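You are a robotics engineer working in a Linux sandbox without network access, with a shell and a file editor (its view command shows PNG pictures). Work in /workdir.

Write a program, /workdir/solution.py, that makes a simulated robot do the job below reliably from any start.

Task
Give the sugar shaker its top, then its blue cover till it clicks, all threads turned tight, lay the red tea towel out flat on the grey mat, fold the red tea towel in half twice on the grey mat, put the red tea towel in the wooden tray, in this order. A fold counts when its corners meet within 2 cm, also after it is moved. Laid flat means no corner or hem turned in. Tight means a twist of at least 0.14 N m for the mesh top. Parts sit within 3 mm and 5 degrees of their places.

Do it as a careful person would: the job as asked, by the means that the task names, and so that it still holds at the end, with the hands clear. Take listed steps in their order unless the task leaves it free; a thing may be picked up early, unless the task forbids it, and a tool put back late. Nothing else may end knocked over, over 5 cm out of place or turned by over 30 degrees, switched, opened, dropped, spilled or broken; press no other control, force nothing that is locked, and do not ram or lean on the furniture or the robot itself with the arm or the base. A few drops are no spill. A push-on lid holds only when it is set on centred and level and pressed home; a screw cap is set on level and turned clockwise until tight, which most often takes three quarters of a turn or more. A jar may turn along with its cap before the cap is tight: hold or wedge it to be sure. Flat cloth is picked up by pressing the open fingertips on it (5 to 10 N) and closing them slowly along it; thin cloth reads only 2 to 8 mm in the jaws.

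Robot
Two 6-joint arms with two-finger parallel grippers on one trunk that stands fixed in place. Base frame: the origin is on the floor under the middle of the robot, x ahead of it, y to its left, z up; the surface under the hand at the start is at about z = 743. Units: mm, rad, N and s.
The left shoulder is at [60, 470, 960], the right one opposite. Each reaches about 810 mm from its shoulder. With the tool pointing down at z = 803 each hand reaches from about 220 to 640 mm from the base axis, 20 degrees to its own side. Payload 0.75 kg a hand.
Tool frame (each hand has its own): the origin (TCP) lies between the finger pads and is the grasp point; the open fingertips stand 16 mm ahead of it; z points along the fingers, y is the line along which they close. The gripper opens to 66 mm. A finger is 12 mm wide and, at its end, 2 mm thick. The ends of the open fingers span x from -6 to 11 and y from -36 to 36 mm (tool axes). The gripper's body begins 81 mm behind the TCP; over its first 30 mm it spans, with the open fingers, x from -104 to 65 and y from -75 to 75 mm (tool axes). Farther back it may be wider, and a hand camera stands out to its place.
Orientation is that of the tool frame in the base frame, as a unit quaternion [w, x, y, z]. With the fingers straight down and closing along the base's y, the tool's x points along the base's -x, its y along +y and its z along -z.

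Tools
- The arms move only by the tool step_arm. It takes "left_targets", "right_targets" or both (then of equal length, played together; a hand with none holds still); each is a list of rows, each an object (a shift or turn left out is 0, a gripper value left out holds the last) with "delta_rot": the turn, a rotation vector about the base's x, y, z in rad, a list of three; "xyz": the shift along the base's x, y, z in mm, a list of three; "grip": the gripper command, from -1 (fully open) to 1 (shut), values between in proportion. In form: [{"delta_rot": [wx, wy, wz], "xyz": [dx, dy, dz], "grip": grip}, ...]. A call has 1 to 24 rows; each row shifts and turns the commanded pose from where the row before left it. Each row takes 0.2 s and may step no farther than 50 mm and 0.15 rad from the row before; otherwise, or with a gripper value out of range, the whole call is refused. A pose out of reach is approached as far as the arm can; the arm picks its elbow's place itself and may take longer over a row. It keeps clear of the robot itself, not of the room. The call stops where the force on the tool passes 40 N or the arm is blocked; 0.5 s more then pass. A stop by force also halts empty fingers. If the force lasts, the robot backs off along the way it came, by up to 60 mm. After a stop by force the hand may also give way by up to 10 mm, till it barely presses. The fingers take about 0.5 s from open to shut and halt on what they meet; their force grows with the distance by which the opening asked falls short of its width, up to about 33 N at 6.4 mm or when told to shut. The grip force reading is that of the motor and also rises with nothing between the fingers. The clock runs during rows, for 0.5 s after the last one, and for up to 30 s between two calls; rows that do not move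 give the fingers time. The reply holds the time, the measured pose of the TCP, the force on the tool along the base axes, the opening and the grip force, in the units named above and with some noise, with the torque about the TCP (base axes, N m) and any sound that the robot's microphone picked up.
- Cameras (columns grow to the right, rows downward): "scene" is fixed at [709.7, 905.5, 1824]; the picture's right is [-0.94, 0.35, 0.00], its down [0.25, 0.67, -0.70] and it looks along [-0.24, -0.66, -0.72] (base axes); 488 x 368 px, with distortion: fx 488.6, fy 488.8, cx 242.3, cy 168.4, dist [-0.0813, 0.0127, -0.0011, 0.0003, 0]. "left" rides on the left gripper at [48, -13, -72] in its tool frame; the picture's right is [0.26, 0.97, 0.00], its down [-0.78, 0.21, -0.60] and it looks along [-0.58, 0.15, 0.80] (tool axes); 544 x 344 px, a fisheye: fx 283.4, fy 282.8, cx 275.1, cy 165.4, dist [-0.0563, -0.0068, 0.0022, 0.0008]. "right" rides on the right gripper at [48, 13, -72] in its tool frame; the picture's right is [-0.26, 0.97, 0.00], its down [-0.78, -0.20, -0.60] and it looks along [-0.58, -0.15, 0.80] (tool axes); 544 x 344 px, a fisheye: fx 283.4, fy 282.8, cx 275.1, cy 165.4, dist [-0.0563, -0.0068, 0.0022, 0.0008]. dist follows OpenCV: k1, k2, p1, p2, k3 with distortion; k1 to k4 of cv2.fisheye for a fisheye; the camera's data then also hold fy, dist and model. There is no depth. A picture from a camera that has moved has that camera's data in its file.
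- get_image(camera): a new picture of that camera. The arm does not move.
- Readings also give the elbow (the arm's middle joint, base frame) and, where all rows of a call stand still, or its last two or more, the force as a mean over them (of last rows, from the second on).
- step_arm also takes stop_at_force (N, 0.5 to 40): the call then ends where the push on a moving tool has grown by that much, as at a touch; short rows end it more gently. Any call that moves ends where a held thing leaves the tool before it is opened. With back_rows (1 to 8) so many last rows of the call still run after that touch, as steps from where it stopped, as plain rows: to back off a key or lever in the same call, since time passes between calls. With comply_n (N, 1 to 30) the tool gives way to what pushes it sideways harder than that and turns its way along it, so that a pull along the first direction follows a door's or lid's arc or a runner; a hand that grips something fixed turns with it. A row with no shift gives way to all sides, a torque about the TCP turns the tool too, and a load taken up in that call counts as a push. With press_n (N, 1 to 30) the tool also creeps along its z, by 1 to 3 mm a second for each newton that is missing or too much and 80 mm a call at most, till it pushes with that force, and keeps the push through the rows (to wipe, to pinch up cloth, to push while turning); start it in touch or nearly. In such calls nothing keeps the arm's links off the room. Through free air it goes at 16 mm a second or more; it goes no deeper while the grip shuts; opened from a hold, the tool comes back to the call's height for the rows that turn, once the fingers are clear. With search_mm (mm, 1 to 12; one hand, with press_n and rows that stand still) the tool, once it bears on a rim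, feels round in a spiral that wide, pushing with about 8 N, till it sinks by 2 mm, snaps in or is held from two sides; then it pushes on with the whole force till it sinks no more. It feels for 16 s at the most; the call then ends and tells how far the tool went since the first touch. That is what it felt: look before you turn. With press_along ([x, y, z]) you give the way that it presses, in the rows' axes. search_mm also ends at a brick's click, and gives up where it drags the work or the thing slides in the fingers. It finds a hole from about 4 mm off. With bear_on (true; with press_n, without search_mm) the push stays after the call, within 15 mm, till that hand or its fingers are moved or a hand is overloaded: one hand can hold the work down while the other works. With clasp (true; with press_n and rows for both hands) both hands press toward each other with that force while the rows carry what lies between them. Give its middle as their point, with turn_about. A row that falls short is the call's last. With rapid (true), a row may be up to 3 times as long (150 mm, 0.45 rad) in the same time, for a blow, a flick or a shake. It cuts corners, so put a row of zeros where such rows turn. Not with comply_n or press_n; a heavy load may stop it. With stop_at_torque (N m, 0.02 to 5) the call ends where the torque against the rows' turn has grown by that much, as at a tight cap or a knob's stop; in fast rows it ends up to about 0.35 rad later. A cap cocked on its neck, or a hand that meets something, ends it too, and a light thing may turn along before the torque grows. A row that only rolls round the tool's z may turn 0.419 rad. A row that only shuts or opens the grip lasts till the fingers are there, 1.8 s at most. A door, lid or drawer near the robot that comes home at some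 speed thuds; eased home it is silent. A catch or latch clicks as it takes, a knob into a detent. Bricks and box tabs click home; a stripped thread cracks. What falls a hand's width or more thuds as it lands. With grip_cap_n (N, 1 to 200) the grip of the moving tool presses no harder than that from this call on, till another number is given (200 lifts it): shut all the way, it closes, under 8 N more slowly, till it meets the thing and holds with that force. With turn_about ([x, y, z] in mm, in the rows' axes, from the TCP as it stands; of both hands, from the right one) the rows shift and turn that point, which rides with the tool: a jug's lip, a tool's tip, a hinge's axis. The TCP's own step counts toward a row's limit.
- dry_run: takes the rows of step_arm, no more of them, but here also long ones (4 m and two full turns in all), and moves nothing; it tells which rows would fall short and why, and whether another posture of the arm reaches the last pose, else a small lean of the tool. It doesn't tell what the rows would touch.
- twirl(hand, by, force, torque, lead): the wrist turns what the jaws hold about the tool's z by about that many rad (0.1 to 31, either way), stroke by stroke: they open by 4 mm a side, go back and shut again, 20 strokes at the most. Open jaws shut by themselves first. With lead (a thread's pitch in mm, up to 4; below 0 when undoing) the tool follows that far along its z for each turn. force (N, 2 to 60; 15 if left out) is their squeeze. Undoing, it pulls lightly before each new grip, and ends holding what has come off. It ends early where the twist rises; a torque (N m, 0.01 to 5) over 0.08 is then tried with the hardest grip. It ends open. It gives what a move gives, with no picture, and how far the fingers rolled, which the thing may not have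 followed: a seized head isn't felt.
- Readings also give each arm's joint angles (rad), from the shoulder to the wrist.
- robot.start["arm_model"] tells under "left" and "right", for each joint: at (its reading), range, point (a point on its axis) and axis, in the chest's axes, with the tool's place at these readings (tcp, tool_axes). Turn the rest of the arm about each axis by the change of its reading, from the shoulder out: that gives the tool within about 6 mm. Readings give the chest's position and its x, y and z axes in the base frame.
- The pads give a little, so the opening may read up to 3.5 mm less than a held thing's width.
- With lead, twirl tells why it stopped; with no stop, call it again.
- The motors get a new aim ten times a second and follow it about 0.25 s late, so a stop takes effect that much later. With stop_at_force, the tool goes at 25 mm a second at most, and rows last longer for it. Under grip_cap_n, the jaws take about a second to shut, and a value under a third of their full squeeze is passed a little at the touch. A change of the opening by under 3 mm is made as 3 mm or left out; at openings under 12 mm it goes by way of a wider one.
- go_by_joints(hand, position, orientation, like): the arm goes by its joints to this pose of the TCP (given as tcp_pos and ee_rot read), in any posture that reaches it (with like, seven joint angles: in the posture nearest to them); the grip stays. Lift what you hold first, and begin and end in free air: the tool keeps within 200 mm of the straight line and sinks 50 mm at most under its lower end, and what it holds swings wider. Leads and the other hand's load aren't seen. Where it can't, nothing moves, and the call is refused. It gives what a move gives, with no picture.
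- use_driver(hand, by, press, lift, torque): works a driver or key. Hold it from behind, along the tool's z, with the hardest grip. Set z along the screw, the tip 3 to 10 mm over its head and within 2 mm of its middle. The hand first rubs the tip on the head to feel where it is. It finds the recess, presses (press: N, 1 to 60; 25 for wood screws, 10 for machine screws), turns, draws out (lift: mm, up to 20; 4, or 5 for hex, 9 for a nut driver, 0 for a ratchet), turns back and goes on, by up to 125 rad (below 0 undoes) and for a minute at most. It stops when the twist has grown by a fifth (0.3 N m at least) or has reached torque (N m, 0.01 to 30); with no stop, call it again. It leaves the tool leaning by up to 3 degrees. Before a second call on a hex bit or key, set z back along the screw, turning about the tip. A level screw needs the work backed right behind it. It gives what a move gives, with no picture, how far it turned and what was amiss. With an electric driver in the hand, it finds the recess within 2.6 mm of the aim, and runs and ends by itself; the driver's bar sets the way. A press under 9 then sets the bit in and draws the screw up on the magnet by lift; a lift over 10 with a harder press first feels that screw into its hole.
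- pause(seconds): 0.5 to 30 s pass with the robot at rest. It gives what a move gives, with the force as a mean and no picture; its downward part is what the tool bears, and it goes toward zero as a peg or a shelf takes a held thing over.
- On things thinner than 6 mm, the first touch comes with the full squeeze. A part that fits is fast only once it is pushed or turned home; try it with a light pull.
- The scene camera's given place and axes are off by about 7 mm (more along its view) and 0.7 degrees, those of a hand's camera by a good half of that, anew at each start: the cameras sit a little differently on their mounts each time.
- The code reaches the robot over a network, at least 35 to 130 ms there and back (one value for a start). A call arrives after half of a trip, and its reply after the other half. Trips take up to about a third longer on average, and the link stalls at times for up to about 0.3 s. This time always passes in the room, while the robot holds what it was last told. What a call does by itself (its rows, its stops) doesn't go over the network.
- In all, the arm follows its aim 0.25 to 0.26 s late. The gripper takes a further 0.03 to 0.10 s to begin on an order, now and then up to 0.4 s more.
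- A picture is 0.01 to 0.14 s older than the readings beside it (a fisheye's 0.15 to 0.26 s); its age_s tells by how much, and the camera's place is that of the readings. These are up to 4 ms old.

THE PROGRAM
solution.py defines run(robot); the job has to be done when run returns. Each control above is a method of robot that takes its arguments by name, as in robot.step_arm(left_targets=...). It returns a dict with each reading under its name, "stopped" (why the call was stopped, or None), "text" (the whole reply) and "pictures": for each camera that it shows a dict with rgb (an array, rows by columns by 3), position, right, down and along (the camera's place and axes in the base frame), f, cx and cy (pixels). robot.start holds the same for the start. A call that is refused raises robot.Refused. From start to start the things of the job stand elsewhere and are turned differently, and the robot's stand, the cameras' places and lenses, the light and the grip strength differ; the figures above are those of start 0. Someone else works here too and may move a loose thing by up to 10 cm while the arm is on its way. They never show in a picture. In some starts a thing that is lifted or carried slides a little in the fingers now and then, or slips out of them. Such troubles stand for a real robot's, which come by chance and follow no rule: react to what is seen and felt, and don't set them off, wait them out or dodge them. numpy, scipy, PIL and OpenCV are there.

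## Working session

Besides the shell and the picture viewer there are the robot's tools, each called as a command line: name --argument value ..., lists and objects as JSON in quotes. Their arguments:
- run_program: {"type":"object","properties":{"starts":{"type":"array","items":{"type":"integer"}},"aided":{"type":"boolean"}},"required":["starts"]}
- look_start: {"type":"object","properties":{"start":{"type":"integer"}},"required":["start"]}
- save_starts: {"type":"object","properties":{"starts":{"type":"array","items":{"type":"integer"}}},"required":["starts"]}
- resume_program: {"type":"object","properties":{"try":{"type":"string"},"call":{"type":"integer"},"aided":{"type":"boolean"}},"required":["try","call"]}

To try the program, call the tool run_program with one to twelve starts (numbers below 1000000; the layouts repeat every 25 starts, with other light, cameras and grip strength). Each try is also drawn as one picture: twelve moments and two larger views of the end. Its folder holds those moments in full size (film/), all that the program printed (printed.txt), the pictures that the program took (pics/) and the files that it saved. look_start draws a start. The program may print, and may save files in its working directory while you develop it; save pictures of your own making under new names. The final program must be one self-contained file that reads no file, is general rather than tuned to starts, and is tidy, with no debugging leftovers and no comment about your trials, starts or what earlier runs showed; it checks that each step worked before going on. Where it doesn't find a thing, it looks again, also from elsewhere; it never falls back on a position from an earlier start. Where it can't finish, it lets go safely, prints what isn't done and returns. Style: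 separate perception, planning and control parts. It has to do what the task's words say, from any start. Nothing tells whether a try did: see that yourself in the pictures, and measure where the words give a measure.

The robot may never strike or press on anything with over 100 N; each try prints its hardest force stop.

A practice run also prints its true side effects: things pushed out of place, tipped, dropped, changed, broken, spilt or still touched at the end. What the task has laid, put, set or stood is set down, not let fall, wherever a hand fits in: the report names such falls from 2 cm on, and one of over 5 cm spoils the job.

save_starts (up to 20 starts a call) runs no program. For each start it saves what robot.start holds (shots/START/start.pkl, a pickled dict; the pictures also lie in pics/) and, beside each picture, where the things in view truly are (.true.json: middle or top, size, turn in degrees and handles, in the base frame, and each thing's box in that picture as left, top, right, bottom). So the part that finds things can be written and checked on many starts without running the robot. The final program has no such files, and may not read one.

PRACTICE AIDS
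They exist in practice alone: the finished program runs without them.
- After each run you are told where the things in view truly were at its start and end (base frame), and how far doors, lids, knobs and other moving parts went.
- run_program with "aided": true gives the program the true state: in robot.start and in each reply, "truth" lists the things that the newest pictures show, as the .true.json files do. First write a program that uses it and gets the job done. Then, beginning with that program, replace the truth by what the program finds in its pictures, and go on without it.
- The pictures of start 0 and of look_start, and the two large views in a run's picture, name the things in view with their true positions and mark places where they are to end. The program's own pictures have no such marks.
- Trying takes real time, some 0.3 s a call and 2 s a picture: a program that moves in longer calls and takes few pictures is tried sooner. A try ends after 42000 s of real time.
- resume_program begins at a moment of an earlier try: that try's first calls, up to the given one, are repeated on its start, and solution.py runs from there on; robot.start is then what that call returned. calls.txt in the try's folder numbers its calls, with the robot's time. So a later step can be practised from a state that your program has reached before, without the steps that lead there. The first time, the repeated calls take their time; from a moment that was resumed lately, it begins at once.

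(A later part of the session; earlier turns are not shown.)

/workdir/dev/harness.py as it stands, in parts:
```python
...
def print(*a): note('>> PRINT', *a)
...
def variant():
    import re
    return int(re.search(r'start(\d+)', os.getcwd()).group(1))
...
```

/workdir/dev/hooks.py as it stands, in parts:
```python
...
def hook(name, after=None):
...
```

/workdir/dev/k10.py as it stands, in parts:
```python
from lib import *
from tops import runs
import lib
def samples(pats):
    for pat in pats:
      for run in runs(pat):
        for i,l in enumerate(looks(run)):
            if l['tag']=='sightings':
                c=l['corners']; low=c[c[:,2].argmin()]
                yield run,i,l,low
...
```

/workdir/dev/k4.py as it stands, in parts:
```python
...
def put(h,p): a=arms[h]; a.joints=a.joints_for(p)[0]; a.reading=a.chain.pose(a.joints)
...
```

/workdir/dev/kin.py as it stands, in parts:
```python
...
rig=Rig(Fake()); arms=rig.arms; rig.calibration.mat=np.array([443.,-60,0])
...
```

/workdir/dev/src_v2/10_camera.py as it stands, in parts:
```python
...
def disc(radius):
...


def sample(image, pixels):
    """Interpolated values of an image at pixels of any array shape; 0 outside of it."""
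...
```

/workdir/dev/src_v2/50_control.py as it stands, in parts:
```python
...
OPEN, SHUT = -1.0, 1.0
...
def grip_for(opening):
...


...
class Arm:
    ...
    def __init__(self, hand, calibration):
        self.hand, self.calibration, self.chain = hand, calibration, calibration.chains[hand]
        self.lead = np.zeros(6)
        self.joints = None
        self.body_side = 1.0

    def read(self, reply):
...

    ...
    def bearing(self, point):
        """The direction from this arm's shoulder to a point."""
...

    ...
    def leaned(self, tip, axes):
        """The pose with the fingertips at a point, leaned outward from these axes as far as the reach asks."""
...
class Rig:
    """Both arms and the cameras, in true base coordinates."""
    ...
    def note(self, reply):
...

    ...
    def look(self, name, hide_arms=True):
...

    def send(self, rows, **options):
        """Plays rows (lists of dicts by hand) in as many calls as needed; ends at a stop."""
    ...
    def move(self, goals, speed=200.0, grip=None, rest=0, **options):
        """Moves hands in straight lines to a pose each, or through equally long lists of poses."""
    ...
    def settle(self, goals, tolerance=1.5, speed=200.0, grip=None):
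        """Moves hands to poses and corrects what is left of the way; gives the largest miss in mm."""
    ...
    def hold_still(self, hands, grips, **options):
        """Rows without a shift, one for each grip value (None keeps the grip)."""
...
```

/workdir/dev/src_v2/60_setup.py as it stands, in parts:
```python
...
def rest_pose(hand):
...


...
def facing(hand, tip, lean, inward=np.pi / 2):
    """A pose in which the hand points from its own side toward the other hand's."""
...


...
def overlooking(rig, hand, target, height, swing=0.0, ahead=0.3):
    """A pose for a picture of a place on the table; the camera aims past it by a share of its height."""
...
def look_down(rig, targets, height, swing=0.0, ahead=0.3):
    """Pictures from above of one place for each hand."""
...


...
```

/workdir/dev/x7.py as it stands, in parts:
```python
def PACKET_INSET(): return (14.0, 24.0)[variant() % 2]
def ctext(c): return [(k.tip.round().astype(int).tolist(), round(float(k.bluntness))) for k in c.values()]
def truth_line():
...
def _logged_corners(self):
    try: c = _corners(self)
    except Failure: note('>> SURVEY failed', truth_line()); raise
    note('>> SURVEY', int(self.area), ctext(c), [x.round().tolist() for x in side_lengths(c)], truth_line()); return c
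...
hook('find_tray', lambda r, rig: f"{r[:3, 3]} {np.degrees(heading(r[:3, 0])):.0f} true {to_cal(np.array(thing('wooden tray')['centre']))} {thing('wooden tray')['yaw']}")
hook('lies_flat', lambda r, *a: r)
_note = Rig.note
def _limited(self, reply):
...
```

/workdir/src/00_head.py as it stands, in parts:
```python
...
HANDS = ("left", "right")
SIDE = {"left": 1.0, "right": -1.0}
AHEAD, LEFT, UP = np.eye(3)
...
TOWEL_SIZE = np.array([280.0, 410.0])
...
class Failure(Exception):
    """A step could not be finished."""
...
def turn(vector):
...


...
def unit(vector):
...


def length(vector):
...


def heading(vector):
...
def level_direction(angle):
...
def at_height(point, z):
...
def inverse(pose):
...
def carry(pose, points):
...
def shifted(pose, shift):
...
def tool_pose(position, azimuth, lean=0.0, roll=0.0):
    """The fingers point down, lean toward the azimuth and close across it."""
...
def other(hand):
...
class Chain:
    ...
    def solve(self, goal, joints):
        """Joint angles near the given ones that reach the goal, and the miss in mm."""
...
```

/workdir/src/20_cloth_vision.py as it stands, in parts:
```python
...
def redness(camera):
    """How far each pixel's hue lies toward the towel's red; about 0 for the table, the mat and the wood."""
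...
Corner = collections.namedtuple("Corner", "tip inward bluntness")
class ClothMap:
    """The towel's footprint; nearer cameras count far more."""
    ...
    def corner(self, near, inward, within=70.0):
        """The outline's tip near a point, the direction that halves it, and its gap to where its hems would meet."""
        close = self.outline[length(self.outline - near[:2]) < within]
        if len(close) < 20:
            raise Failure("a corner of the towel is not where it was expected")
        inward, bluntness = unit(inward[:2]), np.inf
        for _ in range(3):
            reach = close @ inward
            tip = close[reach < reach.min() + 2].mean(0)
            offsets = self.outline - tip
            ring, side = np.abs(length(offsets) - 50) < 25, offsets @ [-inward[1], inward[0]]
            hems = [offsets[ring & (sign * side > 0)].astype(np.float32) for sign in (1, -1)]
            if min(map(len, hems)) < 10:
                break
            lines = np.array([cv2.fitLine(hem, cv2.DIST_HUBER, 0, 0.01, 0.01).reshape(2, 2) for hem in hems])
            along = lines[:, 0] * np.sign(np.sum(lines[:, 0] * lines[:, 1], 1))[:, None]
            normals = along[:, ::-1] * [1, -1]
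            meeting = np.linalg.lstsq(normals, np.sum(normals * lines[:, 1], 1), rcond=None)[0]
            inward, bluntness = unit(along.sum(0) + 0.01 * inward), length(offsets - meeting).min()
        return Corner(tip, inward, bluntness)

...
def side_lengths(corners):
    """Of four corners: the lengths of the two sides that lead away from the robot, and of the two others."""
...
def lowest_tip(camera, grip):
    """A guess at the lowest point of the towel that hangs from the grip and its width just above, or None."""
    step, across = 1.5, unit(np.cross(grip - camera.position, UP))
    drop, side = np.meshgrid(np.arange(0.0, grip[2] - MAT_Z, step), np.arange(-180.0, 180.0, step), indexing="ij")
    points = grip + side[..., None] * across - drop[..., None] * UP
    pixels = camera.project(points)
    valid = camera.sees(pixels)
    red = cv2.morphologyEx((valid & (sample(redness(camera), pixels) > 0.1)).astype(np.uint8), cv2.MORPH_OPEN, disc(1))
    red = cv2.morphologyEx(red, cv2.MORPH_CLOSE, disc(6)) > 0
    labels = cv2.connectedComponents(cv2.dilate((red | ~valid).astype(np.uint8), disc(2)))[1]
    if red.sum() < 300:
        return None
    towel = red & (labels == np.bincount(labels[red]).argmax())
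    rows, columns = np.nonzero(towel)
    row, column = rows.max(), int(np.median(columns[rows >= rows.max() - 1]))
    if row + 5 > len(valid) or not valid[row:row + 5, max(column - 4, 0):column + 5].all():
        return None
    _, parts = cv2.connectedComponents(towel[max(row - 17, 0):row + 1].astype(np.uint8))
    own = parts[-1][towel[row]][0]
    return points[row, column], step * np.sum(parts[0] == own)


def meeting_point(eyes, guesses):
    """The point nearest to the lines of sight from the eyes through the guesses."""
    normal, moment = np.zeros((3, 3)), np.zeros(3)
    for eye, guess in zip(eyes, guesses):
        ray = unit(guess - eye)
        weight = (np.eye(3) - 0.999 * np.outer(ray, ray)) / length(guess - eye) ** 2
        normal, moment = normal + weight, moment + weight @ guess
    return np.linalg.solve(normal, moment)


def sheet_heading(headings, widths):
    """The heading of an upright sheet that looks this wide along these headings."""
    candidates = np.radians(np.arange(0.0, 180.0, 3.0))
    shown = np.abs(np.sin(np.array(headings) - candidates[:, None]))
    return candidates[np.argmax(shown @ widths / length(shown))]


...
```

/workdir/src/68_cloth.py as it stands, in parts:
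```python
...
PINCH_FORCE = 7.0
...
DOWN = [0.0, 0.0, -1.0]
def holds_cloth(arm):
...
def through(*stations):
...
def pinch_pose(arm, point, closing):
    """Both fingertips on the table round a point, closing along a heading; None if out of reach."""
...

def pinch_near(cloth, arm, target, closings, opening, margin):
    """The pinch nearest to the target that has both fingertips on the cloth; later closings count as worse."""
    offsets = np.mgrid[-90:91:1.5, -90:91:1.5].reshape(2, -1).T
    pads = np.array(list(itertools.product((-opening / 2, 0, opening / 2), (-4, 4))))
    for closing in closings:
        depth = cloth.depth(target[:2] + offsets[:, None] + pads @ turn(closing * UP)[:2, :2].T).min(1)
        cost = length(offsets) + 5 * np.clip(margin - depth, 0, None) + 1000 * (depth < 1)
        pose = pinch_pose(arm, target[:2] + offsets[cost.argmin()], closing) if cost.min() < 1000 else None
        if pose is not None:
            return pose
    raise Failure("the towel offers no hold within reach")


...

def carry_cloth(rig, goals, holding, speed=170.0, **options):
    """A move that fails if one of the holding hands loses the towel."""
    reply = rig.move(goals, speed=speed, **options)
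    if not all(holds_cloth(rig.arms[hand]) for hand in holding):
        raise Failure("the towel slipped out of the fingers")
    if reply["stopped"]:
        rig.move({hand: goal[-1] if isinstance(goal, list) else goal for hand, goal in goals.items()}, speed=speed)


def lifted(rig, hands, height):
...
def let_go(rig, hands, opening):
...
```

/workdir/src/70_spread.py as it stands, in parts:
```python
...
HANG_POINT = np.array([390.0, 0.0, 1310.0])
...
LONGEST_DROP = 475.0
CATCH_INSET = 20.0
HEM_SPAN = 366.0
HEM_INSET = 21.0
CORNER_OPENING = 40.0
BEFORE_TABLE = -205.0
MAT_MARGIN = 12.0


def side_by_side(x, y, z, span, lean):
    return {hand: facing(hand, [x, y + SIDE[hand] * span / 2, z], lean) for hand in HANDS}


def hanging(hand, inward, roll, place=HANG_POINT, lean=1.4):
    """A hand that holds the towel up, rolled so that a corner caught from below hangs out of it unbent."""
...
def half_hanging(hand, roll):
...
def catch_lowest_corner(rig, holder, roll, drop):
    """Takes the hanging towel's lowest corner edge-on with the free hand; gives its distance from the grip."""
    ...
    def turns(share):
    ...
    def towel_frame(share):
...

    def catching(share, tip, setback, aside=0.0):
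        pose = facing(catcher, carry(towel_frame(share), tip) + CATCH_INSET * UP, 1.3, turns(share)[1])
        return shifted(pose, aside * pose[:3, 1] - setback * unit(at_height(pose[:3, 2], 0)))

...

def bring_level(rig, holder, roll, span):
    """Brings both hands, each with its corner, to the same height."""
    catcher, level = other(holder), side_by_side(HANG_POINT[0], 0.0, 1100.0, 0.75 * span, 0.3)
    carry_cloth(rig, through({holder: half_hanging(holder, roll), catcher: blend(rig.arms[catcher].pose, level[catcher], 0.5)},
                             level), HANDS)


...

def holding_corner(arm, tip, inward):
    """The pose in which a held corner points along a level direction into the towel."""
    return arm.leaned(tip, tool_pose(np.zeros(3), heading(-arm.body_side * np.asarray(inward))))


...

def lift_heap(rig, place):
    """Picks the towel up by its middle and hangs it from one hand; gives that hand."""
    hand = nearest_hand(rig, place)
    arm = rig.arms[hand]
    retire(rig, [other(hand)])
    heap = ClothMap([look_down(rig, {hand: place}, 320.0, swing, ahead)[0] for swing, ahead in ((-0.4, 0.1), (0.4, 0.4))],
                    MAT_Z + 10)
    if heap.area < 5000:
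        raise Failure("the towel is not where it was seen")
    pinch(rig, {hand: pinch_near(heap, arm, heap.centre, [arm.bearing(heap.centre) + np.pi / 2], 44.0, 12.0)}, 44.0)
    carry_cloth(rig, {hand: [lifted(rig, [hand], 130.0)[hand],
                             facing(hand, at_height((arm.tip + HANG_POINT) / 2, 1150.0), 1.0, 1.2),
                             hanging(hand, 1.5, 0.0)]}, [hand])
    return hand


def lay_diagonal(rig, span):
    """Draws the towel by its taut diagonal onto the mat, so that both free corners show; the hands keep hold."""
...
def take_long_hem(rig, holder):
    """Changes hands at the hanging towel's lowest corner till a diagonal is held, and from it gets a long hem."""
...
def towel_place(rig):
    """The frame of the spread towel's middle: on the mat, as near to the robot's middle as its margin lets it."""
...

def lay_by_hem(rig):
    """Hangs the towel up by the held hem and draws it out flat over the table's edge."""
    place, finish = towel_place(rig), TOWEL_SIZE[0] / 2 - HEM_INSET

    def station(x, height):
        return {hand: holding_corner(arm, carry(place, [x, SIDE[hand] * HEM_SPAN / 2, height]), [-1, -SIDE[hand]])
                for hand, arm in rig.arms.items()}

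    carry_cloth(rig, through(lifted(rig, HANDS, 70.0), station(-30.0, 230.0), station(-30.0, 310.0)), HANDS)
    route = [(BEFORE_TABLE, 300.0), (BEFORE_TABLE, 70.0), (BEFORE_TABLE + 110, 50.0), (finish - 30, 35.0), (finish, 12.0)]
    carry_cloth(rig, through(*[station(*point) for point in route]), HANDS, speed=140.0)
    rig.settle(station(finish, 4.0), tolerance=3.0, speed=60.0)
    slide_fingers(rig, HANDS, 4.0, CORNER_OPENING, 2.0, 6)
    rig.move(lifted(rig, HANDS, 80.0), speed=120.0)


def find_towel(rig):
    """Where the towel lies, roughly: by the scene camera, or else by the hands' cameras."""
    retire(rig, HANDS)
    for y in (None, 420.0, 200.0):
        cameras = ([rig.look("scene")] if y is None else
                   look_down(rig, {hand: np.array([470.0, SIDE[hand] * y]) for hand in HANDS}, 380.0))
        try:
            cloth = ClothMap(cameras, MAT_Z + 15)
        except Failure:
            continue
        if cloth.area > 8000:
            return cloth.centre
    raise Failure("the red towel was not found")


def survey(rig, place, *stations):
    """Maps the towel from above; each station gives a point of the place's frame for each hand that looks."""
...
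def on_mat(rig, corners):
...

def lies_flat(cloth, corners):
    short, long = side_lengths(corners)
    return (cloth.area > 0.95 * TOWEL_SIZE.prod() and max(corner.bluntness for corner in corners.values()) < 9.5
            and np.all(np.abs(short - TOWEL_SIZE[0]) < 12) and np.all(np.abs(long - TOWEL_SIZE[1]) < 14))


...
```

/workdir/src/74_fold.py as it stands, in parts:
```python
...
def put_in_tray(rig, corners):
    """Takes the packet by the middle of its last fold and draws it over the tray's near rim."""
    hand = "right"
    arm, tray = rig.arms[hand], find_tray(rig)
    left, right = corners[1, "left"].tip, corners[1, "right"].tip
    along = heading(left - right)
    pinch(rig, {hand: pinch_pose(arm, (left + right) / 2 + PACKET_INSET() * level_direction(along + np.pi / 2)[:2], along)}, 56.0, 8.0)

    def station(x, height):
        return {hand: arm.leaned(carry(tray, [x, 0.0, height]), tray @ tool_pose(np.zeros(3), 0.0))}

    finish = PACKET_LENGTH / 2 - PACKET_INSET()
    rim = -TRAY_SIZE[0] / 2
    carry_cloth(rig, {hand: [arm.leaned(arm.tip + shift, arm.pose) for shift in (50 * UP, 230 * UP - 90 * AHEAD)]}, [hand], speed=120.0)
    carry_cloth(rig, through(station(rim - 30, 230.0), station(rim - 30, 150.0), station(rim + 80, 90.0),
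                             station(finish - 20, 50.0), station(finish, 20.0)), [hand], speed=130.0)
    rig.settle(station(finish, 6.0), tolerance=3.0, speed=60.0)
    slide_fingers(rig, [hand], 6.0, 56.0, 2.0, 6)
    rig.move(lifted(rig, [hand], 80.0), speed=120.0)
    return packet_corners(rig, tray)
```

View /workdir/view/a.png

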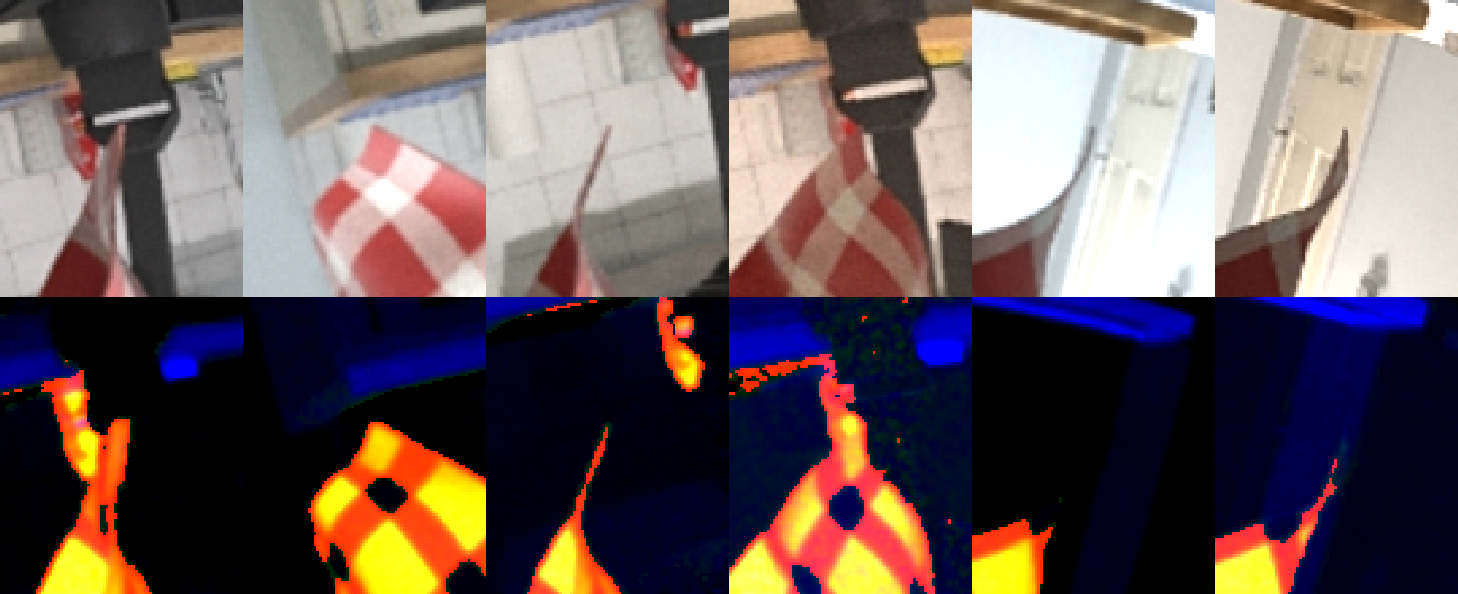

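```bash
cd /workdir; python3 - <<'E'
p='src/20_cloth_vision.py'; s=open(p).read()
a=s.index('    red = cv2.morphologyEx((valid & (sample(redness'); b=s.index('    rows, columns = np.nonzero(towel)')
s=s[:a]+'''    red = cv2.morphologyEx((valid & (sample(redness(camera), pixels) > 0.1)).astype(np.uint8), cv2.MORPH_OPEN,
                           np.ones((3, 1), np.uint8))
    _, labels, stats, _ = cv2.connectedComponentsWithStats(cv2.morphologyEx(red, cv2.MORPH_CLOSE, disc(5)))
    towel = (labels > 0) & (stats[labels, cv2.CC_STAT_AREA] > 400)
    if not towel.any():
        return None
'''+s[b:]
a=s.index('def meeting_point'); b=s.index('def sheet_heading')
s=s[:a]+'''def meeting_point(eyes, guesses):
    """The point nearest to the lines of sight from the eyes through the guesses, as low as the lowest line passes."""
    eyes, guesses = np.array(eyes), np.array(guesses)
    rays, distances = unit(guesses - eyes), length(guesses - eyes)
    weights = (np.eye(3) - 0.999 * rays[:, :, None] * rays[:, None]) / distances[:, None, None] ** 2
    point = np.linalg.solve(weights.sum(0), np.einsum("nij,nj->i", weights, guesses))
    return at_height(point, np.min(eyes[:, 2] + rays[:, 2] * length(point - eyes)))


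'''+s[b:]
s=s.replace('inward, bluntness = unit(inward[:2]), np.inf','inward, bluntness = unit(inward[:2]), within')
open(p,'w').write(s)

p='src/50_control.py'; s=open(p).read()
s=s.replace("        self.body_side = 1.0\n","        self.hold = None\n")
open(p,'w').write(s)

p='src/68_cloth.py'; s=open(p).read()
a=s.index('def pinch_near'); b=s.index('def carry_cloth')
s=s[:a]+'''def pinch_inside(cloth, arm, opening):
    """The pinch nearest to the middle of the towel that has both fingertips well on the cloth."""
    closing = arm.bearing(cloth.centre) + np.pi / 2
    offsets = np.mgrid[-90:91:3.0, -90:91:3.0].reshape(2, -1).T
    pads = np.array(list(itertools.product((-opening / 2, 0, opening / 2), (-4, 4))))
    depth = cloth.depth(cloth.centre + offsets[:, None] + pads @ turn(closing * UP)[:2, :2].T).min(1)
    return pinch_pose(arm, cloth.centre + offsets[np.argmin(length(offsets) + 5 * np.clip(12 - depth, 0, None))], closing)


def slide_fingers(rig, shifts, start, end, force, count=10):
    """Changes the opening slowly while the fingertips press down and each hand makes its shift."""
    openings = np.linspace(start, end, count + 1)[1:]
    rig.send({hand: [{"xyz": (shift / count + 0.001 * UP).tolist(), "grip": grip_for(opening)} for opening in openings]
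              + [{"xyz": [0.0, 0.0, 0.0]}] * 2 for hand, shift in shifts.items()}, press_n=force, press_along=DOWN)


def pinch(rig, poses, opening, force=PINCH_FORCE, shifts=None):
    """Presses the open fingertips on the cloth and closes them slowly along it."""
    hands = list(poses)
    if any(pose is None for pose in poses.values()):
        raise Failure("the towel lies out of reach")
    rig.move({hand: shifted(pose, 50 * UP) for hand, pose in poses.items()}, grip=grip_for(opening))
    rig.settle({hand: shifted(pose, 15 * UP) for hand, pose in poses.items()}, tolerance=2.5, speed=120.0)
    rig.move(poses, speed=60.0)
    rig.hold_still(hands, [None] * 3, press_n=force, press_along=DOWN)
    slide_fingers(rig, shifts or dict.fromkeys(hands, np.zeros(3)), opening, 0.0, force)
    rig.hold_still(hands, [grip_for(max(rig.arms[hand].opening for hand in hands) + 4), SHUT, None])
    if not all(holds_cloth(rig.arms[hand]) for hand in hands):
        raise Failure("the fingers closed without the towel")


'''+s[b:]
open(p,'w').write(s)

p='src/70_spread.py'; s=open(p).read()
s=s.replace('HEM_SPAN = 366.0\nHEM_INSET = 21.0\nCORNER_OPENING = 40.0\n','CORNER_OPENING = 44.0\n')
s=s.replace('''MAT_MARGIN = 12.0
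''','''MAT_MARGIN = 12.0

# A hold on a corner: the angle from the tool's azimuth to the corner's bisector, how far inside the long and the short
# hem it is, and whether the cloth is pinched up into a ridge.
Hold = collections.namedtuple("Hold", "angle inset ridged")
CAUGHT = Hold(0.0, np.array([13.0, 20.0]), False)
''')
a=s.index('    def catching(share'); b=s.index('def bring_level')
s=s[:a]+'''    def holder_pose(share):
        return hanging(holder, turns(share)[0], roll * (2 + share) / 3)

    def catching(share, tip, setback):
        pose = facing(catcher, carry(towel_frame(share), tip) + CATCH_INSET * UP, 1.3, turns(share)[1])
        return shifted(pose, -setback * unit(at_height(pose[:3, 2], 0)))

    def watching(share, tip, swing, distance):
        pose = facing(catcher, np.zeros(3), 0.95, turns(share)[1] + swing)
        eye = carry(towel_frame(share), tip) + 50 * UP - distance * unit(at_height(pose[:3, 2], 0))
        return shifted(pose, eye - carry(pose, rig.calibration.seats[catcher][:3, 3]))

    def sightings(tip, stations, distance):
        """Looks from stations (share of the turn, swing round the tip); gives the tip and the sheet's heading."""
        eyes, guesses, widths = [], [], []
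        for share, swing in stations:
            for further in (0.0, 50.0):
                aim = at_height(np.clip(tip, -70, 70), np.clip(tip[2] - further, -LONGEST_DROP - 15, -200))
                carry_cloth(rig, {holder: holder_pose(share), catcher: watching(share, aim, swing, distance + further)},
                            [holder], rest=6)
                camera, to_towel = rig.look(catcher, hide_arms=False), inverse(towel_frame(share))
                found = lowest_tip(camera, at_height(carry(towel_frame(share), aim), HANG_POINT[2]))
                if found is not None:
                    eyes.append(carry(to_towel, camera.position))
                    guesses.append(carry(to_towel, found[0]))
                    widths.append(found[1] / length(found[0] - camera.position))
                    tip = meeting_point(eyes, guesses)
                    break
        if len(eyes) < 2 or length(tip[:2]) > 200 or not 150 < -tip[2] < LONGEST_DROP + 50:
            raise Failure("the hanging towel's lowest corner was not seen")
        return tip, sheet_heading([heading(tip - eye) for eye in eyes], np.array(widths) * length(tip - np.array(eyes)))

    rig.hold_still([catcher], [OPEN])
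    tip, sheet = sightings(-drop * UP, [(share, 0.0) for share in (0.9, 0.5, 0.1)], 270.0)
    share = min(np.linspace(0, 1, 21), key=lambda share: abs(np.sin(SIDE[holder] * sum(turns(share)) - sheet)))
    for _ in range(3):
        carry_cloth(rig, {holder: holder_pose(share), catcher: watching(share, tip, 0.35, 260.0)}, [holder], rest=4)
        tip = sightings(tip, [(share, 0.35), (share, -0.5)], 240.0)[0]
        rig.move({catcher: catching(share, tip, 110.0)})
        rig.settle({catcher: [catching(share, tip, 70.0), catching(share, tip, -18.0)]}, tolerance=4.0, speed=120.0)
        rig.hold_still([catcher], [SHUT])
        if holds_cloth(rig.arms[catcher]):
            rig.arms[catcher].hold = CAUGHT
            return length(tip)
        rig.hold_still([catcher], [OPEN])
        rig.move({catcher: catching(share, tip, 110.0)})
    raise Failure("the hanging towel's lowest corner was missed")


'''+s[b:]
a=s.index('def holding_corner'); b=s.index('def lift_heap')
s=s[:a]+'''def holding_corner(arm, tip, inward, lean=0.0):
    """The pose in which a held corner points along a level direction into the towel."""
    return arm.leaned(tip, tool_pose(np.zeros(3), heading(inward) - arm.hold.angle, lean))


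def pinch_corners(rig, end, corners):
    """Pinches corners of the far (end 1) or near (-1) long hem along that hem, while the inner fingers stay put."""
    poses, shifts = {}, {}
    for hand, corner in corners.items():
        hem, side = (level_direction(heading(corner.inward) + sign * end * SIDE[hand] * np.pi / 4) for sign in (1, -1))
        poses[hand] = pinch_pose(rig.arms[hand], corner.tip + (9 * side + (5 + CORNER_OPENING / 2) * hem)[:2], heading(hem))
        shifts[hand] = CORNER_OPENING / 2 * hem
    pinch(rig, poses, CORNER_OPENING, shifts=shifts)
    for hand, corner in corners.items():
        azimuth = heading(poses[hand][:3, 1]) - np.pi / 2
        rig.arms[hand].hold = Hold(heading(corner.inward) - azimuth, np.array([11.0, CORNER_OPENING + 5]), True)


def take_corner(rig, hand, corner):
    """Pinches a corner of the far hem after a close look at it."""
    for tries_left in (2, 1, 0):
        corner = ClothMap(look_down(rig, {hand: corner.tip + 30 * corner.inward}, 200.0)).corner(corner.tip, corner.inward)
        try:
            return pinch_corners(rig, 1, {hand: corner})
        except Failure:
            if not tries_left:
                raise
            let_go(rig, [hand], CORNER_OPENING)


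'''+s[b:]
s=s.replace("pinch_near(heap, arm, heap.centre, [arm.bearing(heap.centre) + np.pi / 2], 44.0, 12.0)","pinch_inside(heap, arm, 44.0)")
a=s.index('def lay_by_hem'); b=s.index('def find_towel')
s=s[:a]+'''def lay_by_hem(rig, end):
    """Hangs the towel up by the held hem and draws it out flat: by the far hem over the table's edge, or by the near one."""
    place, finish = towel_place(rig), end * TOWEL_SIZE[0] / 2

    def station(x, height):
        return {hand: holding_corner(arm, carry(place, [x - end * arm.hold.inset[0],
                                                        SIDE[hand] * (TOWEL_SIZE[1] / 2 - arm.hold.inset[1]), height]),
                                     [-end, -SIDE[hand]], HANG_LEAN() * (end > 0) * arm.hold.ridged * min(1, height / 150))
                for hand, arm in rig.arms.items()}

    carry_cloth(rig, through(lifted(rig, HANDS, 70.0), station(-20.0, 230.0), station(-20.0, 310.0)), HANDS)
    if end > 0:
        route = [(BEFORE_TABLE + 12, 300.0), (BEFORE_TABLE + 12, 70.0), (BEFORE_TABLE + 120, 50.0)]
    else:
        route = [(140.0, 290.0), (120.0, 255.0)]
    carry_cloth(rig, through(*[station(*point) for point in route + [(finish - 30 * end, 35.0), (finish, 12.0)]]), HANDS,
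                speed=140.0)
    rig.settle(station(finish, 4.0), tolerance=3.0, speed=60.0)
    slide_fingers(rig, {hand: arm.hold.ridged * SIDE[hand] * CORNER_OPENING / 2 * place[:3, 1] for hand, arm in rig.arms.items()},
                  4.0, CORNER_OPENING + 4, 2.0, 8)
    rig.move(lifted(rig, HANDS, 80.0), speed=120.0)


'''+s[b:]
a=s.index('def lies_flat')
s=s[:a]+'''def sound_hems(corners):
    """The ends at which the long hem lies at full length between two sharp corners."""
    return [end for end, size in zip((1, -1), side_lengths(corners)[1])
            if abs(size - TOWEL_SIZE[1]) < 14 and all(corners[end, hand].bluntness < 9.5 for hand in HANDS)]


def spread_towel(rig):
    """Lays the towel out flat on the mat; gives its corners."""
    take_long_hem(rig, lift_heap(rig, find_towel(rig)))
    end = 1
    for tries_left in (3, 2, 1, 0):
        lay_by_hem(rig, end)
        cloth = survey(rig, towel_place(rig), *({hand: (x, SIDE[hand] * 185) for hand in HANDS} for x in (115, -115)))
        corners = cloth.corners()
        ends = sound_hems(corners)
        if (len(ends) == 2 and cloth.area > 0.95 * TOWEL_SIZE.prod() and on_mat(rig, corners)
                and np.all(np.abs(side_lengths(corners)[0] - TOWEL_SIZE[0]) < 12)):
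            return corners
        if not tries_left or not ends:
            raise Failure("the towel did not come to lie flat")
        end = -end if -end in ends else end
        pinch_corners(rig, end, {hand: corners[end, hand] for hand in HANDS})
'''
open(p,'w').write(s)
p='src/74_fold.py'; s=open(p).read()
s=s.replace("slide_fingers(rig, [hand], 6.0","slide_fingers(rig, {hand: np.zeros(3)}, 6.0")
open(p,'w').write(s)
p='dev/x7.py'; s=open(p).read()
s=s.replace("hook('lies_flat', lambda r, *a: r)\n","def HANG_LEAN(): return (0.0, 0.7)[variant() // 2 % 2]\nCORNER_OPENING = (44.0, 34.0)[variant() % 2]\n")
s=s.replace("[variant() % 2]\ndef ctext","[variant() // 4 % 2]\ndef ctext")
s=s.replace("    except Failure: note('>> SURVEY failed'","    except Failure: note('>> SURVEY failed'")
open(p,'w').write(s)
E
dev/build.sh hooks x7; cd dev; python3 k10.py '039_start*'; cat > k11.py <<'E'
from k4 import *
lib.slide_fingers=lambda *a,**k:None
Rig.roll=lambda *a,**k:None
def flook(self,name,**k): return types.SimpleNamespace(position=(self.arms[name].pose@self.calibration.seats[name])[:3,3])
Rig.look=flook
for holder,roll,drop in (('left',0.,300.),('left',0.,220.),('right',3.,470.),('left',3.,470.)):
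  for off in ((50,50),(-50,-50),(60,-40)):
    for sheet in (0.,0.8,1.6,2.4):
      lib.lowest_tip=lambda cam,g:(np.array([390.+off[0],off[1],1310-drop]),20.); lib.sheet_heading=lambda *a:sheet
      put(holder,hanging(holder,1.5,0)); 
      if roll: put(holder,side_by_side(390,0,1100,300,0.3)[holder]); rig.move({holder:[half_hanging(holder,roll),hanging(holder,1.5,roll)]})
      c=other(holder); put(c,facing(c,[390,SIDE[c]*300,1080],0.6) if roll else rest_pose(c))
      try: catch_lowest_corner(rig,holder,roll,drop)
      except Failure as f: print(f)
  print('done',holder,drop)
for lean in (0,0.7):
 lib.HANG_LEAN=lambda:lean
 for mat in ([443,-60,0],[443,40,0],[493,-110,0]):
  rig.calibration.mat=np.array(mat,float); p=towel_place(rig)[:3,3]
  for keeper in HANDS:
    print(lean,mat,keeper)
    for h in HANDS: put(h,side_by_side(390,0,1100,440,0.3)[h]); arms[h].hold=CAUGHT
    lay_diagonal(rig,450.)
    h=other(keeper); k=arms[keeper].tip; apex=k+[205,SIDE[h]*320,0]
    rig.move(lifted(rig,[h],80)); rig.move({h:overlooking(rig,h,apex,200.)})
    pinch_corners(rig,1,{h:Corner(apex[:2],level_direction(-SIDE[h]*np.radians(169))[:2],0)})
    lay_by_hem(rig,1)
  for end in (1,-1):
    pinch_corners(rig,end,{h:Corner(p[:2]+[end*140,SIDE[h]*205],unit([-end,-SIDE[h]]),0) for h in HANDS}); lay_by_hem(rig,end)
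E
python3 k11.py | cut -c1-170 | awk '!s[$0]++' | head -70
```

```text
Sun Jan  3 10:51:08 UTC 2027
156 5 33 [ 4.27 14.16 33.  ]
   catch_lowest_corner carry_cloth r [ 511. -136.  923.] lean 1.20 [0.3  1.18 0.45 1.16 1.89 3.05] miss 598 fast 2.58 bend 1.06
   sightings carry_cloth r [ 504. -120.  930.] lean 1.18 [0.33 1.16 0.45 1.14 1.88 3.05] miss 328 fast 0.01 bend 1.88
   sightings carry_cloth r [ 429.  -91. 1049.] lean 0.95 [0.56 0.15 1.68 0.95 0.82 3.05] miss 380 fast 0.19 bend 0.82
   <module> catch_lowest_corner r [ 476.  -53. 1032.] lean 1.30 [0.43 0.67 1.13 1.33 1.4  3.05] miss 293 fast 0.05 bend 0.87
   catch_lowest_corner settle r [ 437.   69. 1033.] lean 1.30 [0.66 0.8  0.89 1.32 1.2  3.05] miss 326 fast 0.08 bend 1.20
   catch_lowest_corner settle r [ 437.   69. 1033.] lean 1.30 [0.66 0.8  0.89 1.32 1.2  3.05] miss 326 fast 0.00 bend 1.20
   catch_lowest_corner carry_cloth r [ 497. -143.  928.] lean 1.34 [0.29 1.22 0.45 1.27 1.98 3.05] miss 610 fast 2.49 bend 1.06
   sightings carry_cloth r [ 488. -131.  922.] lean 1.32 [0.32 1.22 0.45 1.25 1.98 3.05] miss 324 fast 0.00 bend 1.97
   sightings carry_cloth r [ 458.  -90. 1049.] lean 0.95 [0.47 0.33 1.41 0.96 1.1  3.05] miss 356 fast 0.18 bend 1.10
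   <module> catch_lowest_corner r [ 495.  -44. 1019.] lean 1.31 [0.43 1.06 0.45 1.31 1.68 3.05] miss 339 fast 0.07 bend 1.15
   catch_lowest_corner settle r [ 429.   65. 1004.] lean 1.31 [0.64 1.08 0.45 1.3  1.48 3.05] miss 348 fast 0.05 bend 1.48
   catch_lowest_corner settle r [ 429.   65. 1004.] lean 1.31 [0.64 1.08 0.45 1.3  1.48 3.05] miss 346 fast 0.00 bend 1.48
   sightings carry_cloth r [ 360.  -69. 1046.] lean 0.95 [ 0.95 -0.06  1.93 -0.13  0.32  0.15] miss 0 fast 0.51 bend 0.32
   <module> catch_lowest_corner r [ 421.  -58. 1030.] lean 1.30 [ 0.57  0.23  1.86  1.7   0.79 -2.03] miss 0 fast 0.64 bend 0.25
   catch_lowest_corner carry_cloth r [ 500. -129.  967.] lean 1.02 [ 0.35  1.05  0.45  1.02  1.89 -1.29] miss 108 fast 0.32 bend 1.06
   sightings carry_cloth r [ 495. -111.  973.] lean 1.00 [ 0.38  1.03  0.45  1.    1.85 -1.29] miss 99 fast 0.01 bend 1.85
   catch_lowest_corner carry_cloth r [411. -98. 957.] lean 1.14 [ 0.5   1.1   0.45  1.07  2.11 -1.41] miss 117 fast 0.31 bend 1.21
   sightings carry_cloth r [404. -89. 950.] lean 1.15 [ 0.52  1.12  0.45  1.08  2.1  -1.38] miss 128 fast 0.01 bend 2.10
   sightings carry_cloth r [ 260. -169. 1046.] lean 0.95 [ 1.06 -0.53  2.36 -0.36  0.4   0.43] miss 0 fast 0.69 bend 0.36
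   <module> catch_lowest_corner r [ 321. -158. 1030.] lean 1.30 [ 0.45 -0.17  2.37  1.71  0.91 -2.16] miss 0 fast 0.77 bend 0.25
   catch_lowest_corner carry_cloth r [ 659. -135. 1109.] lean 2.22 [0.28 1.22 0.45 2.29 1.31 1.2 ] miss 630 fast 2.41 bend 1.06
   sightings carry_cloth r [ 639. -119. 1104.] lean 2.19 [0.3  1.22 0.45 2.24 1.36 1.24] miss 628 fast 0.01 bend 1.31
   sightings carry_cloth r [ 436. -182. 1046.] lean 0.95 [ 0.33  0.05  1.8   1.01  0.99 -1.51] miss 81 fast 0.14 bend 0.99
   catch_lowest_corner carry_cloth r [ 667. -126. 1113.] lean 2.25 [0.31 1.22 0.45 2.35 1.24 1.  ] miss 614 fast 2.47 bend 1.05
   sightings carry_cloth r [ 649. -113. 1113.] lean 2.25 [0.33 1.22 0.45 2.32 1.29 1.04] miss 612 fast 0.01 bend 1.24
   sightings carry_cloth r [ 465. -182. 1046.] lean 0.95 [ 0.27  0.25  1.53  0.98  1.25 -1.6 ] miss 113 fast 0.17 bend 1.25
   catch_lowest_corner carry_cloth r [ 510. -162.  945.] lean 1.07 [ 0.28  1.1   0.45  1.04  1.94 -1.31] miss 126 fast 0.34 bend 1.06
   sightings carry_cloth r [ 508. -144.  954.] lean 1.03 [ 0.32  1.07  0.45  1.02  1.9  -1.32] miss 110 fast 0.01 bend 1.90
done left 300.0
   catch_lowest_corner carry_cloth r [ 512. -134.  961.] lean 1.25 [0.29 1.13 0.45 1.22 1.9  3.05] miss 367 fast 3.90 bend 1.21
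   sightings carry_cloth r [ 504. -119.  967.] lean 1.23 [0.32 1.12 0.45 1.22 1.89 3.05] miss 357 fast 0.00 bend 1.89
   sightings carry_cloth r [ 429.  -90. 1129.] lean 0.95 [0.56 0.11 1.45 0.8  0.99 3.05] miss 431 fast 0.19 bend 0.98
   <module> catch_lowest_corner r [ 476.  -53. 1113.] lean 1.30 [0.43 0.63 0.93 1.3  1.46 3.05] miss 340 fast 0.05 bend 1.04
   catch_lowest_corner settle r [ 437.   69. 1114.] lean 1.30 [0.66 0.81 0.61 1.23 1.28 3.05] miss 382 fast 0.12 bend 1.28
   catch_lowest_corner settle r [ 437.   69. 1114.] lean 1.30 [0.66 0.81 0.61 1.23 1.28 3.05] miss 382 fast 0.00 bend 1.28
   catch_lowest_corner carry_cloth r [ 500. -141.  933.] lean 1.37 [0.29 1.22 0.45 1.3  1.97 3.05] miss 437 fast 3.16 bend 0.86
   sightings carry_cloth r [ 491. -129.  928.] lean 1.34 [0.32 1.22 0.45 1.28 1.97 3.05] miss 363 fast 0.00 bend 1.96
   sightings carry_cloth r [ 458.  -90. 1129.] lean 0.95 [0.47 0.32 1.17 0.87 1.26 3.05] miss 401 fast 0.18 bend 1.24
   <module> catch_lowest_corner r [ 491.  -45. 1037.] lean 1.35 [0.43 1.04 0.45 1.36 1.69 3.05] miss 351 fast 0.11 bend 1.31
   catch_lowest_corner settle r [ 423.   61. 1012.] lean 1.34 [0.64 1.08 0.45 1.33 1.52 3.05] miss 360 fast 0.05 bend 1.52
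   catch_lowest_corner settle r [ 423.   61. 1012.] lean 1.34 [0.64 1.08 0.45 1.33 1.52 3.05] miss 360 fast 0.00 bend 1.52
   catch_lowest_corner carry_cloth r [ 457. -144.  945.] lean 1.31 [ 0.35  1.18  0.45  1.23  2.11 -0.79] miss 278 fast 0.31 bend 1.21
   sightings carry_cloth r [ 451. -128.  949.] lean 1.25 [ 0.38  1.15  0.45  1.19  2.08 -0.82] miss 266 fast 0.01 bend 2.08
   catch_lowest_corner carry_cloth r [ 509.  -45. 1123.] lean 2.31 [0.5  1.22 0.45 2.31 1.64 0.93] miss 531 fast 2.10 bend 1.36
   sightings carry_cloth r [ 541.  -11. 1108.] lean 2.22 [0.51 1.22 0.45 2.25 1.42 1.17] miss 614 fast 0.02 bend 1.42
   sightings carry_cloth r [ 355. -192. 1126.] lean 0.95 [ 0.34 -0.14  1.75  0.93  1.29 -1.42] miss 63 fast 0.12 bend 1.29
   catch_lowest_corner carry_cloth r [ 522. -168.  971.] lean 1.24 [0.23 1.11 0.45 1.22 1.95 3.05] miss 635 fast 2.34 bend 1.20
   sightings carry_cloth r [ 515. -152.  979.] lean 1.22 [0.26 1.09 0.45 1.2  1.93 3.05] miss 344 fast 0.01 bend 1.93
   sightings carry_cloth r [ 439. -181. 1129.] lean 0.95 [0.33 0.01 1.58 0.89 1.14 3.05] miss 392 fast 0.20 bend 1.14
   <module> catch_lowest_corner r [ 486. -143. 1113.] lean 1.30 [0.26 0.54 1.09 1.3  1.61 3.05] miss 318 fast 0.04 bend 1.19
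   catch_lowest_corner settle r [ 447.  -21. 1113.] lean 1.30 [0.51 0.58 1.02 1.3  1.37 3.05] miss 336 fast 0.06 bend 1.37
   catch_lowest_corner settle r [ 447.  -21. 1113.] lean 1.30 [0.51 0.58 1.02 1.3  1.37 3.05] miss 336 fast 0.00 bend 1.37
   catch_lowest_corner carry_cloth r [ 670. -125. 1109.] lean 2.22 [0.3  1.22 0.45 2.32 1.22 1.02] miss 624 fast 2.10 bend 1.20
   sightings carry_cloth r [ 654. -111. 1110.] lean 2.23 [0.33 1.22 0.45 2.32 1.26 1.07] miss 618 fast 0.00 bend 1.23
   sightings carry_cloth r [ 465. -182. 1126.] lean 0.95 [ 0.27  0.23  1.3   0.93  1.4  -1.38] miss 152 fast 0.16 bend 1.29
   <module> catch_lowest_corner r [ 504. -136. 1076.] lean 1.34 [ 0.28  0.97  0.45  1.37  1.88 -1.34] miss 45 fast 0.19 bend 1.46
   catch_lowest_corner carry_cloth r [ 525. -160. 1090.] lean 2.12 [0.28 1.22 0.45 2.12 1.94 0.74] miss 461 fast 1.91 bend 1.20
   sightings carry_cloth r [ 524. -134. 1027.] lean 1.09 [0.29 0.97 0.45 1.11 1.82 3.05] miss 623 fast 1.54 bend 1.43
   sightings carry_cloth r [ 409. -174. 1129.] lean 0.95 [ 0.45 -0.16  1.78  0.77  0.88  3.05] miss 440 fast 0.21 bend 0.88
   <module> catch_lowest_corner r [ 464. -148. 1112.] lean 1.30 [0.27 0.3  1.47 1.33 1.36 3.05] miss 301 fast 0.04 bend 0.93
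   catch_lowest_corner settle r [ 451.  -21. 1113.] lean 1.30 [0.54 0.43 1.27 1.33 1.12 3.05] miss 329 fast 0.07 bend 1.12
   catch_lowest_corner settle r [ 451.  -21. 1113.] lean 1.30 [0.54 0.43 1.27 1.33 1.12 3.05] miss 329 fast 0.00 bend 1.12
done left 220.0
   sightings carry_cloth r [ 390.    0. 1310.] lean 1.40 [ 1.26  0.29  0.88 -1.12  1.07  3.05] miss 12 fast 0.25 bend 0.53
   catch_lowest_corner carry_cloth l [487. 178. 885.] lean 1.14 [ 0.28  1.22  0.45  1.02  2.05 -1.53] miss 104 fast 0.36 bend 0.87
   sightings carry_cloth l [498. 157. 867.] lean 1.05 [ 0.31  1.22  0.45  0.96  1.94 -1.66] miss 63 fast 0.04 bend 1.94
   catch_lowest_corner carry_cloth r [ 390.   -0. 1310.] lean 1.40 [ 1.1   0.09  1.17 -0.73  0.63  3.05] miss 9 fast 0.10 bend 0.63
   catch_lowest_corner carry_cloth l [ 648.  117. 1125.] lean 2.32 [0.34 1.22 0.45 2.41 1.3  0.99] miss 647 fast 1.95 bend 0.87
   sightings carry_cloth l [ 628.  106. 1118.] lean 2.28 [0.34 1.22 0.45 2.33 1.37 0.98] miss 633 fast 0.01 bend 1.30
   sightings carry_cloth l [456. 193. 876.] lean 0.95 [ 0.25  0.47  1.82  1.19  1.02 -2.11] miss 69 fast 0.18 bend 1.02
```

```bash
cd /workdir; python3 - <<'E'
p='src/70_spread.py'; s=open(p).read()
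s=s.replace('''    for _ in range(3):
        carry_cloth(rig, {holder: holder_pose(share), catcher: watching(share, tip, 0.35, 260.0)}, [holder], rest=4)
        tip = sightings(tip, [(share, 0.35), (share, -0.5)], 240.0)[0]
''','''    swing = 0.38 if share < 0.42 else -0.38
    for _ in range(3):
        carry_cloth(rig, {holder: holder_pose(share), catcher: watching(share, tip, swing, 250.0)}, [holder], rest=4)
        tip = sightings(tip, [(share, swing), (share, 0.0)], 230.0)[0]
''')
open(p,'w').write(s)
E
cd dev; sed -i 's/for sheet in (0.,0.8,1.6,2.4)/for sheet in (0.,0.6,1.0,1.6,2.0,2.4,2.8)/' k11.py; python3 k11.py | cut -c1-170 | awk '!s[$0]++' | grep -v "1310.*miss 1\?[0-9] " | head -70
```

```text
   sightings carry_cloth r [444. -94. 899.] lean 1.15 [ 0.45  1.2   0.45  1.07  1.96 -1.08] miss 217 fast 0.42 bend 1.44
   <module> catch_lowest_corner r [ 490.  -47. 1000.] lean 1.31 [ 0.43  1.09  0.45  1.31  1.7  -1.46] miss 37 fast 0.06 bend 1.70
   catch_lowest_corner settle r [425.  61. 987.] lean 1.29 [ 0.65  1.1   0.45  1.28  1.5  -1.39] miss 51 fast 0.05 bend 1.50
   catch_lowest_corner settle r [425.  61. 987.] lean 1.29 [ 0.65  1.1   0.45  1.28  1.5  -1.39] miss 51 fast 0.00 bend 1.50
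   catch_lowest_corner carry_cloth r [ 483. -124.  940.] lean 1.08 [ 0.37  1.11  0.45  1.04  1.93 -1.22] miss 151 fast 0.37 bend 1.06
   sightings carry_cloth r [ 478. -106.  945.] lean 1.05 [ 0.4   1.09  0.45  1.03  1.9  -1.23] miss 141 fast 0.01 bend 1.90
   sightings carry_cloth r [ 498. -158.  970.] lean 1.06 [ 0.3   1.05  0.45  1.04  1.98 -1.35] miss 106 fast 0.32 bend 1.47
   catch_lowest_corner carry_cloth r [ 493. -157.  922.] lean 1.13 [ 0.3   1.16  0.45  1.07  1.99 -1.24] miss 165 fast 0.39 bend 1.06
   sightings carry_cloth r [ 491. -139.  930.] lean 1.09 [ 0.34  1.13  0.45  1.04  1.95 -1.26] miss 148 fast 0.01 bend 1.95
done left 300.0
   sightings carry_cloth r [ 480.  -78. 1055.] lean 0.94 [ 0.45  0.87  0.45  0.96  1.76 -1.08] miss 87 fast 0.28 bend 1.32
   sightings carry_cloth r [ 537.  -83. 1110.] lean 0.90 [0.48 0.47 0.97 0.69 1.11 3.05] miss 358 fast 3.99 bend 1.11
   <module> catch_lowest_corner r [ 491.  -45. 1037.] lean 1.35 [0.43 1.04 0.45 1.36 1.69 3.05] miss 351 fast 0.12 bend 1.18
   catch_lowest_corner settle r [ 423.   61. 1012.] lean 1.34 [0.64 1.08 0.45 1.33 1.52 3.05] miss 360 fast 0.05 bend 1.52
   catch_lowest_corner settle r [ 423.   61. 1012.] lean 1.34 [0.64 1.08 0.45 1.33 1.52 3.05] miss 360 fast 0.00 bend 1.52
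   catch_lowest_corner carry_cloth r [ 487. -107. 1053.] lean 0.97 [ 0.39  0.88  0.45  1.    1.83 -1.11] miss 94 fast 0.29 bend 1.20
   sightings carry_cloth r [ 478.  -90. 1047.] lean 0.96 [ 0.43  0.89  0.45  0.99  1.81 -1.09] miss 101 fast 0.01 bend 1.81
   catch_lowest_corner carry_cloth r [ 566.  -96. 1107.] lean 2.21 [0.36 1.22 0.45 2.21 1.61 1.29] miss 589 fast 2.34 bend 1.21
   sightings carry_cloth r [ 501.  -93. 1025.] lean 1.10 [0.38 0.98 0.45 1.12 1.79 3.05] miss 625 fast 1.42 bend 1.40
   sightings carry_cloth r [ 468.  -79. 1129.] lean 0.95 [0.47 0.43 0.99 0.89 1.37 3.05] miss 400 fast 0.10 bend 1.35
   <module> catch_lowest_corner r [ 454.  -58. 1113.] lean 1.30 [0.46 0.37 1.36 1.34 1.18 3.05] miss 319 fast 0.03 bend 1.18
   catch_lowest_corner settle r [ 441.   69. 1113.] lean 1.30 [0.7  0.61 0.97 1.25 1.   3.05] miss 365 fast 0.12 bend 1.00
   catch_lowest_corner settle r [ 441.   69. 1113.] lean 1.30 [0.7  0.61 0.97 1.25 1.   3.05] miss 365 fast 0.00 bend 1.00
   sightings carry_cloth r [ 461. -169.  946.] lean 1.43 [ 0.3   1.22  0.45  1.32  2.18 -0.78] miss 286 fast 0.40 bend 1.62
   <module> catch_lowest_corner r [ 504. -136. 1076.] lean 1.34 [ 0.28  0.97  0.45  1.37  1.88 -1.34] miss 45 fast 0.06 bend 1.88
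   catch_lowest_corner carry_cloth r [ 498. -138. 1008.] lean 1.02 [ 0.33  0.98  0.45  1.04  1.91 -1.09] miss 142 fast 0.35 bend 1.20
   sightings carry_cloth r [ 492. -120. 1006.] lean 1.01 [ 0.37  0.97  0.45  1.02  1.88 -1.07] miss 142 fast 0.01 bend 1.88
   catch_lowest_corner carry_cloth r [ 609. -123. 1103.] lean 2.16 [0.3  1.01 0.85 2.22 1.49 1.32] miss 629 fast 2.43 bend 1.21
   sightings carry_cloth r [ 519. -125. 1016.] lean 1.11 [0.31 1.   0.45 1.13 1.82 3.05] miss 357 fast 0.18 bend 0.89
   sightings carry_cloth r [ 478. -168. 1129.] lean 0.95 [0.29 0.33 1.15 0.93 1.48 3.05] miss 368 fast 0.12 bend 1.47
   <module> catch_lowest_corner r [ 464. -148. 1112.] lean 1.30 [0.27 0.3  1.47 1.33 1.36 3.05] miss 301 fast 0.03 bend 1.36
   catch_lowest_corner settle r [ 451.  -21. 1113.] lean 1.30 [0.54 0.43 1.27 1.33 1.12 3.05] miss 329 fast 0.07 bend 1.12
   catch_lowest_corner settle r [ 451.  -21. 1113.] lean 1.30 [0.54 0.43 1.27 1.33 1.12 3.05] miss 329 fast 0.00 bend 1.12
done left 220.0
   sightings carry_cloth l [503.  80. 853.] lean 0.97 [ 0.43  1.22  0.45  0.95  1.68 -1.58] miss 46 fast 0.41 bend 1.22
   <module> catch_lowest_corner l [508.  54. 890.] lean 1.29 [ 0.41  1.22  0.53  1.28  1.62 -1.83] miss 32 fast 0.08 bend 1.62
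   catch_lowest_corner settle l [444. -57. 887.] lean 1.30 [ 0.62  1.22  0.55  1.33  1.41 -1.78] miss 28 fast 0.05 bend 1.41
   catch_lowest_corner settle l [444. -57. 887.] lean 1.30 [ 0.62  1.22  0.55  1.33  1.41 -1.78] miss 28 fast 0.00 bend 1.41
done right 470.0
   sightings carry_cloth r [506. -64. 854.] lean 0.96 [ 0.45  1.22  0.45  0.95  1.62 -1.63] miss 29 fast 0.46 bend 1.19
   <module> catch_lowest_corner r [496. -45. 869.] lean 1.30 [ 0.43  1.22  0.61  1.28  1.58 -1.86] miss 10 fast 0.08 bend 1.58
   catch_lowest_corner settle r [433.  67. 878.] lean 1.30 [ 0.65  1.22  0.58  1.34  1.39 -1.79] miss 19 fast 0.05 bend 1.39
   catch_lowest_corner settle r [433.  67. 878.] lean 1.30 [ 0.65  1.22  0.58  1.34  1.39 -1.79] miss 19 fast 0.00 bend 1.39
done left 470.0
0 [443, -60, 0] left
0 [443, -60, 0] right
0 [443, 40, 0] left
0 [443, 40, 0] right
0 [493, -110, 0] left
0 [493, -110, 0] right
0.7 [443, -60, 0] left
0.7 [443, -60, 0] right
0.7 [443, 40, 0] left
0.7 [443, 40, 0] right
0.7 [493, -110, 0] left
0.7 [493, -110, 0] right
```

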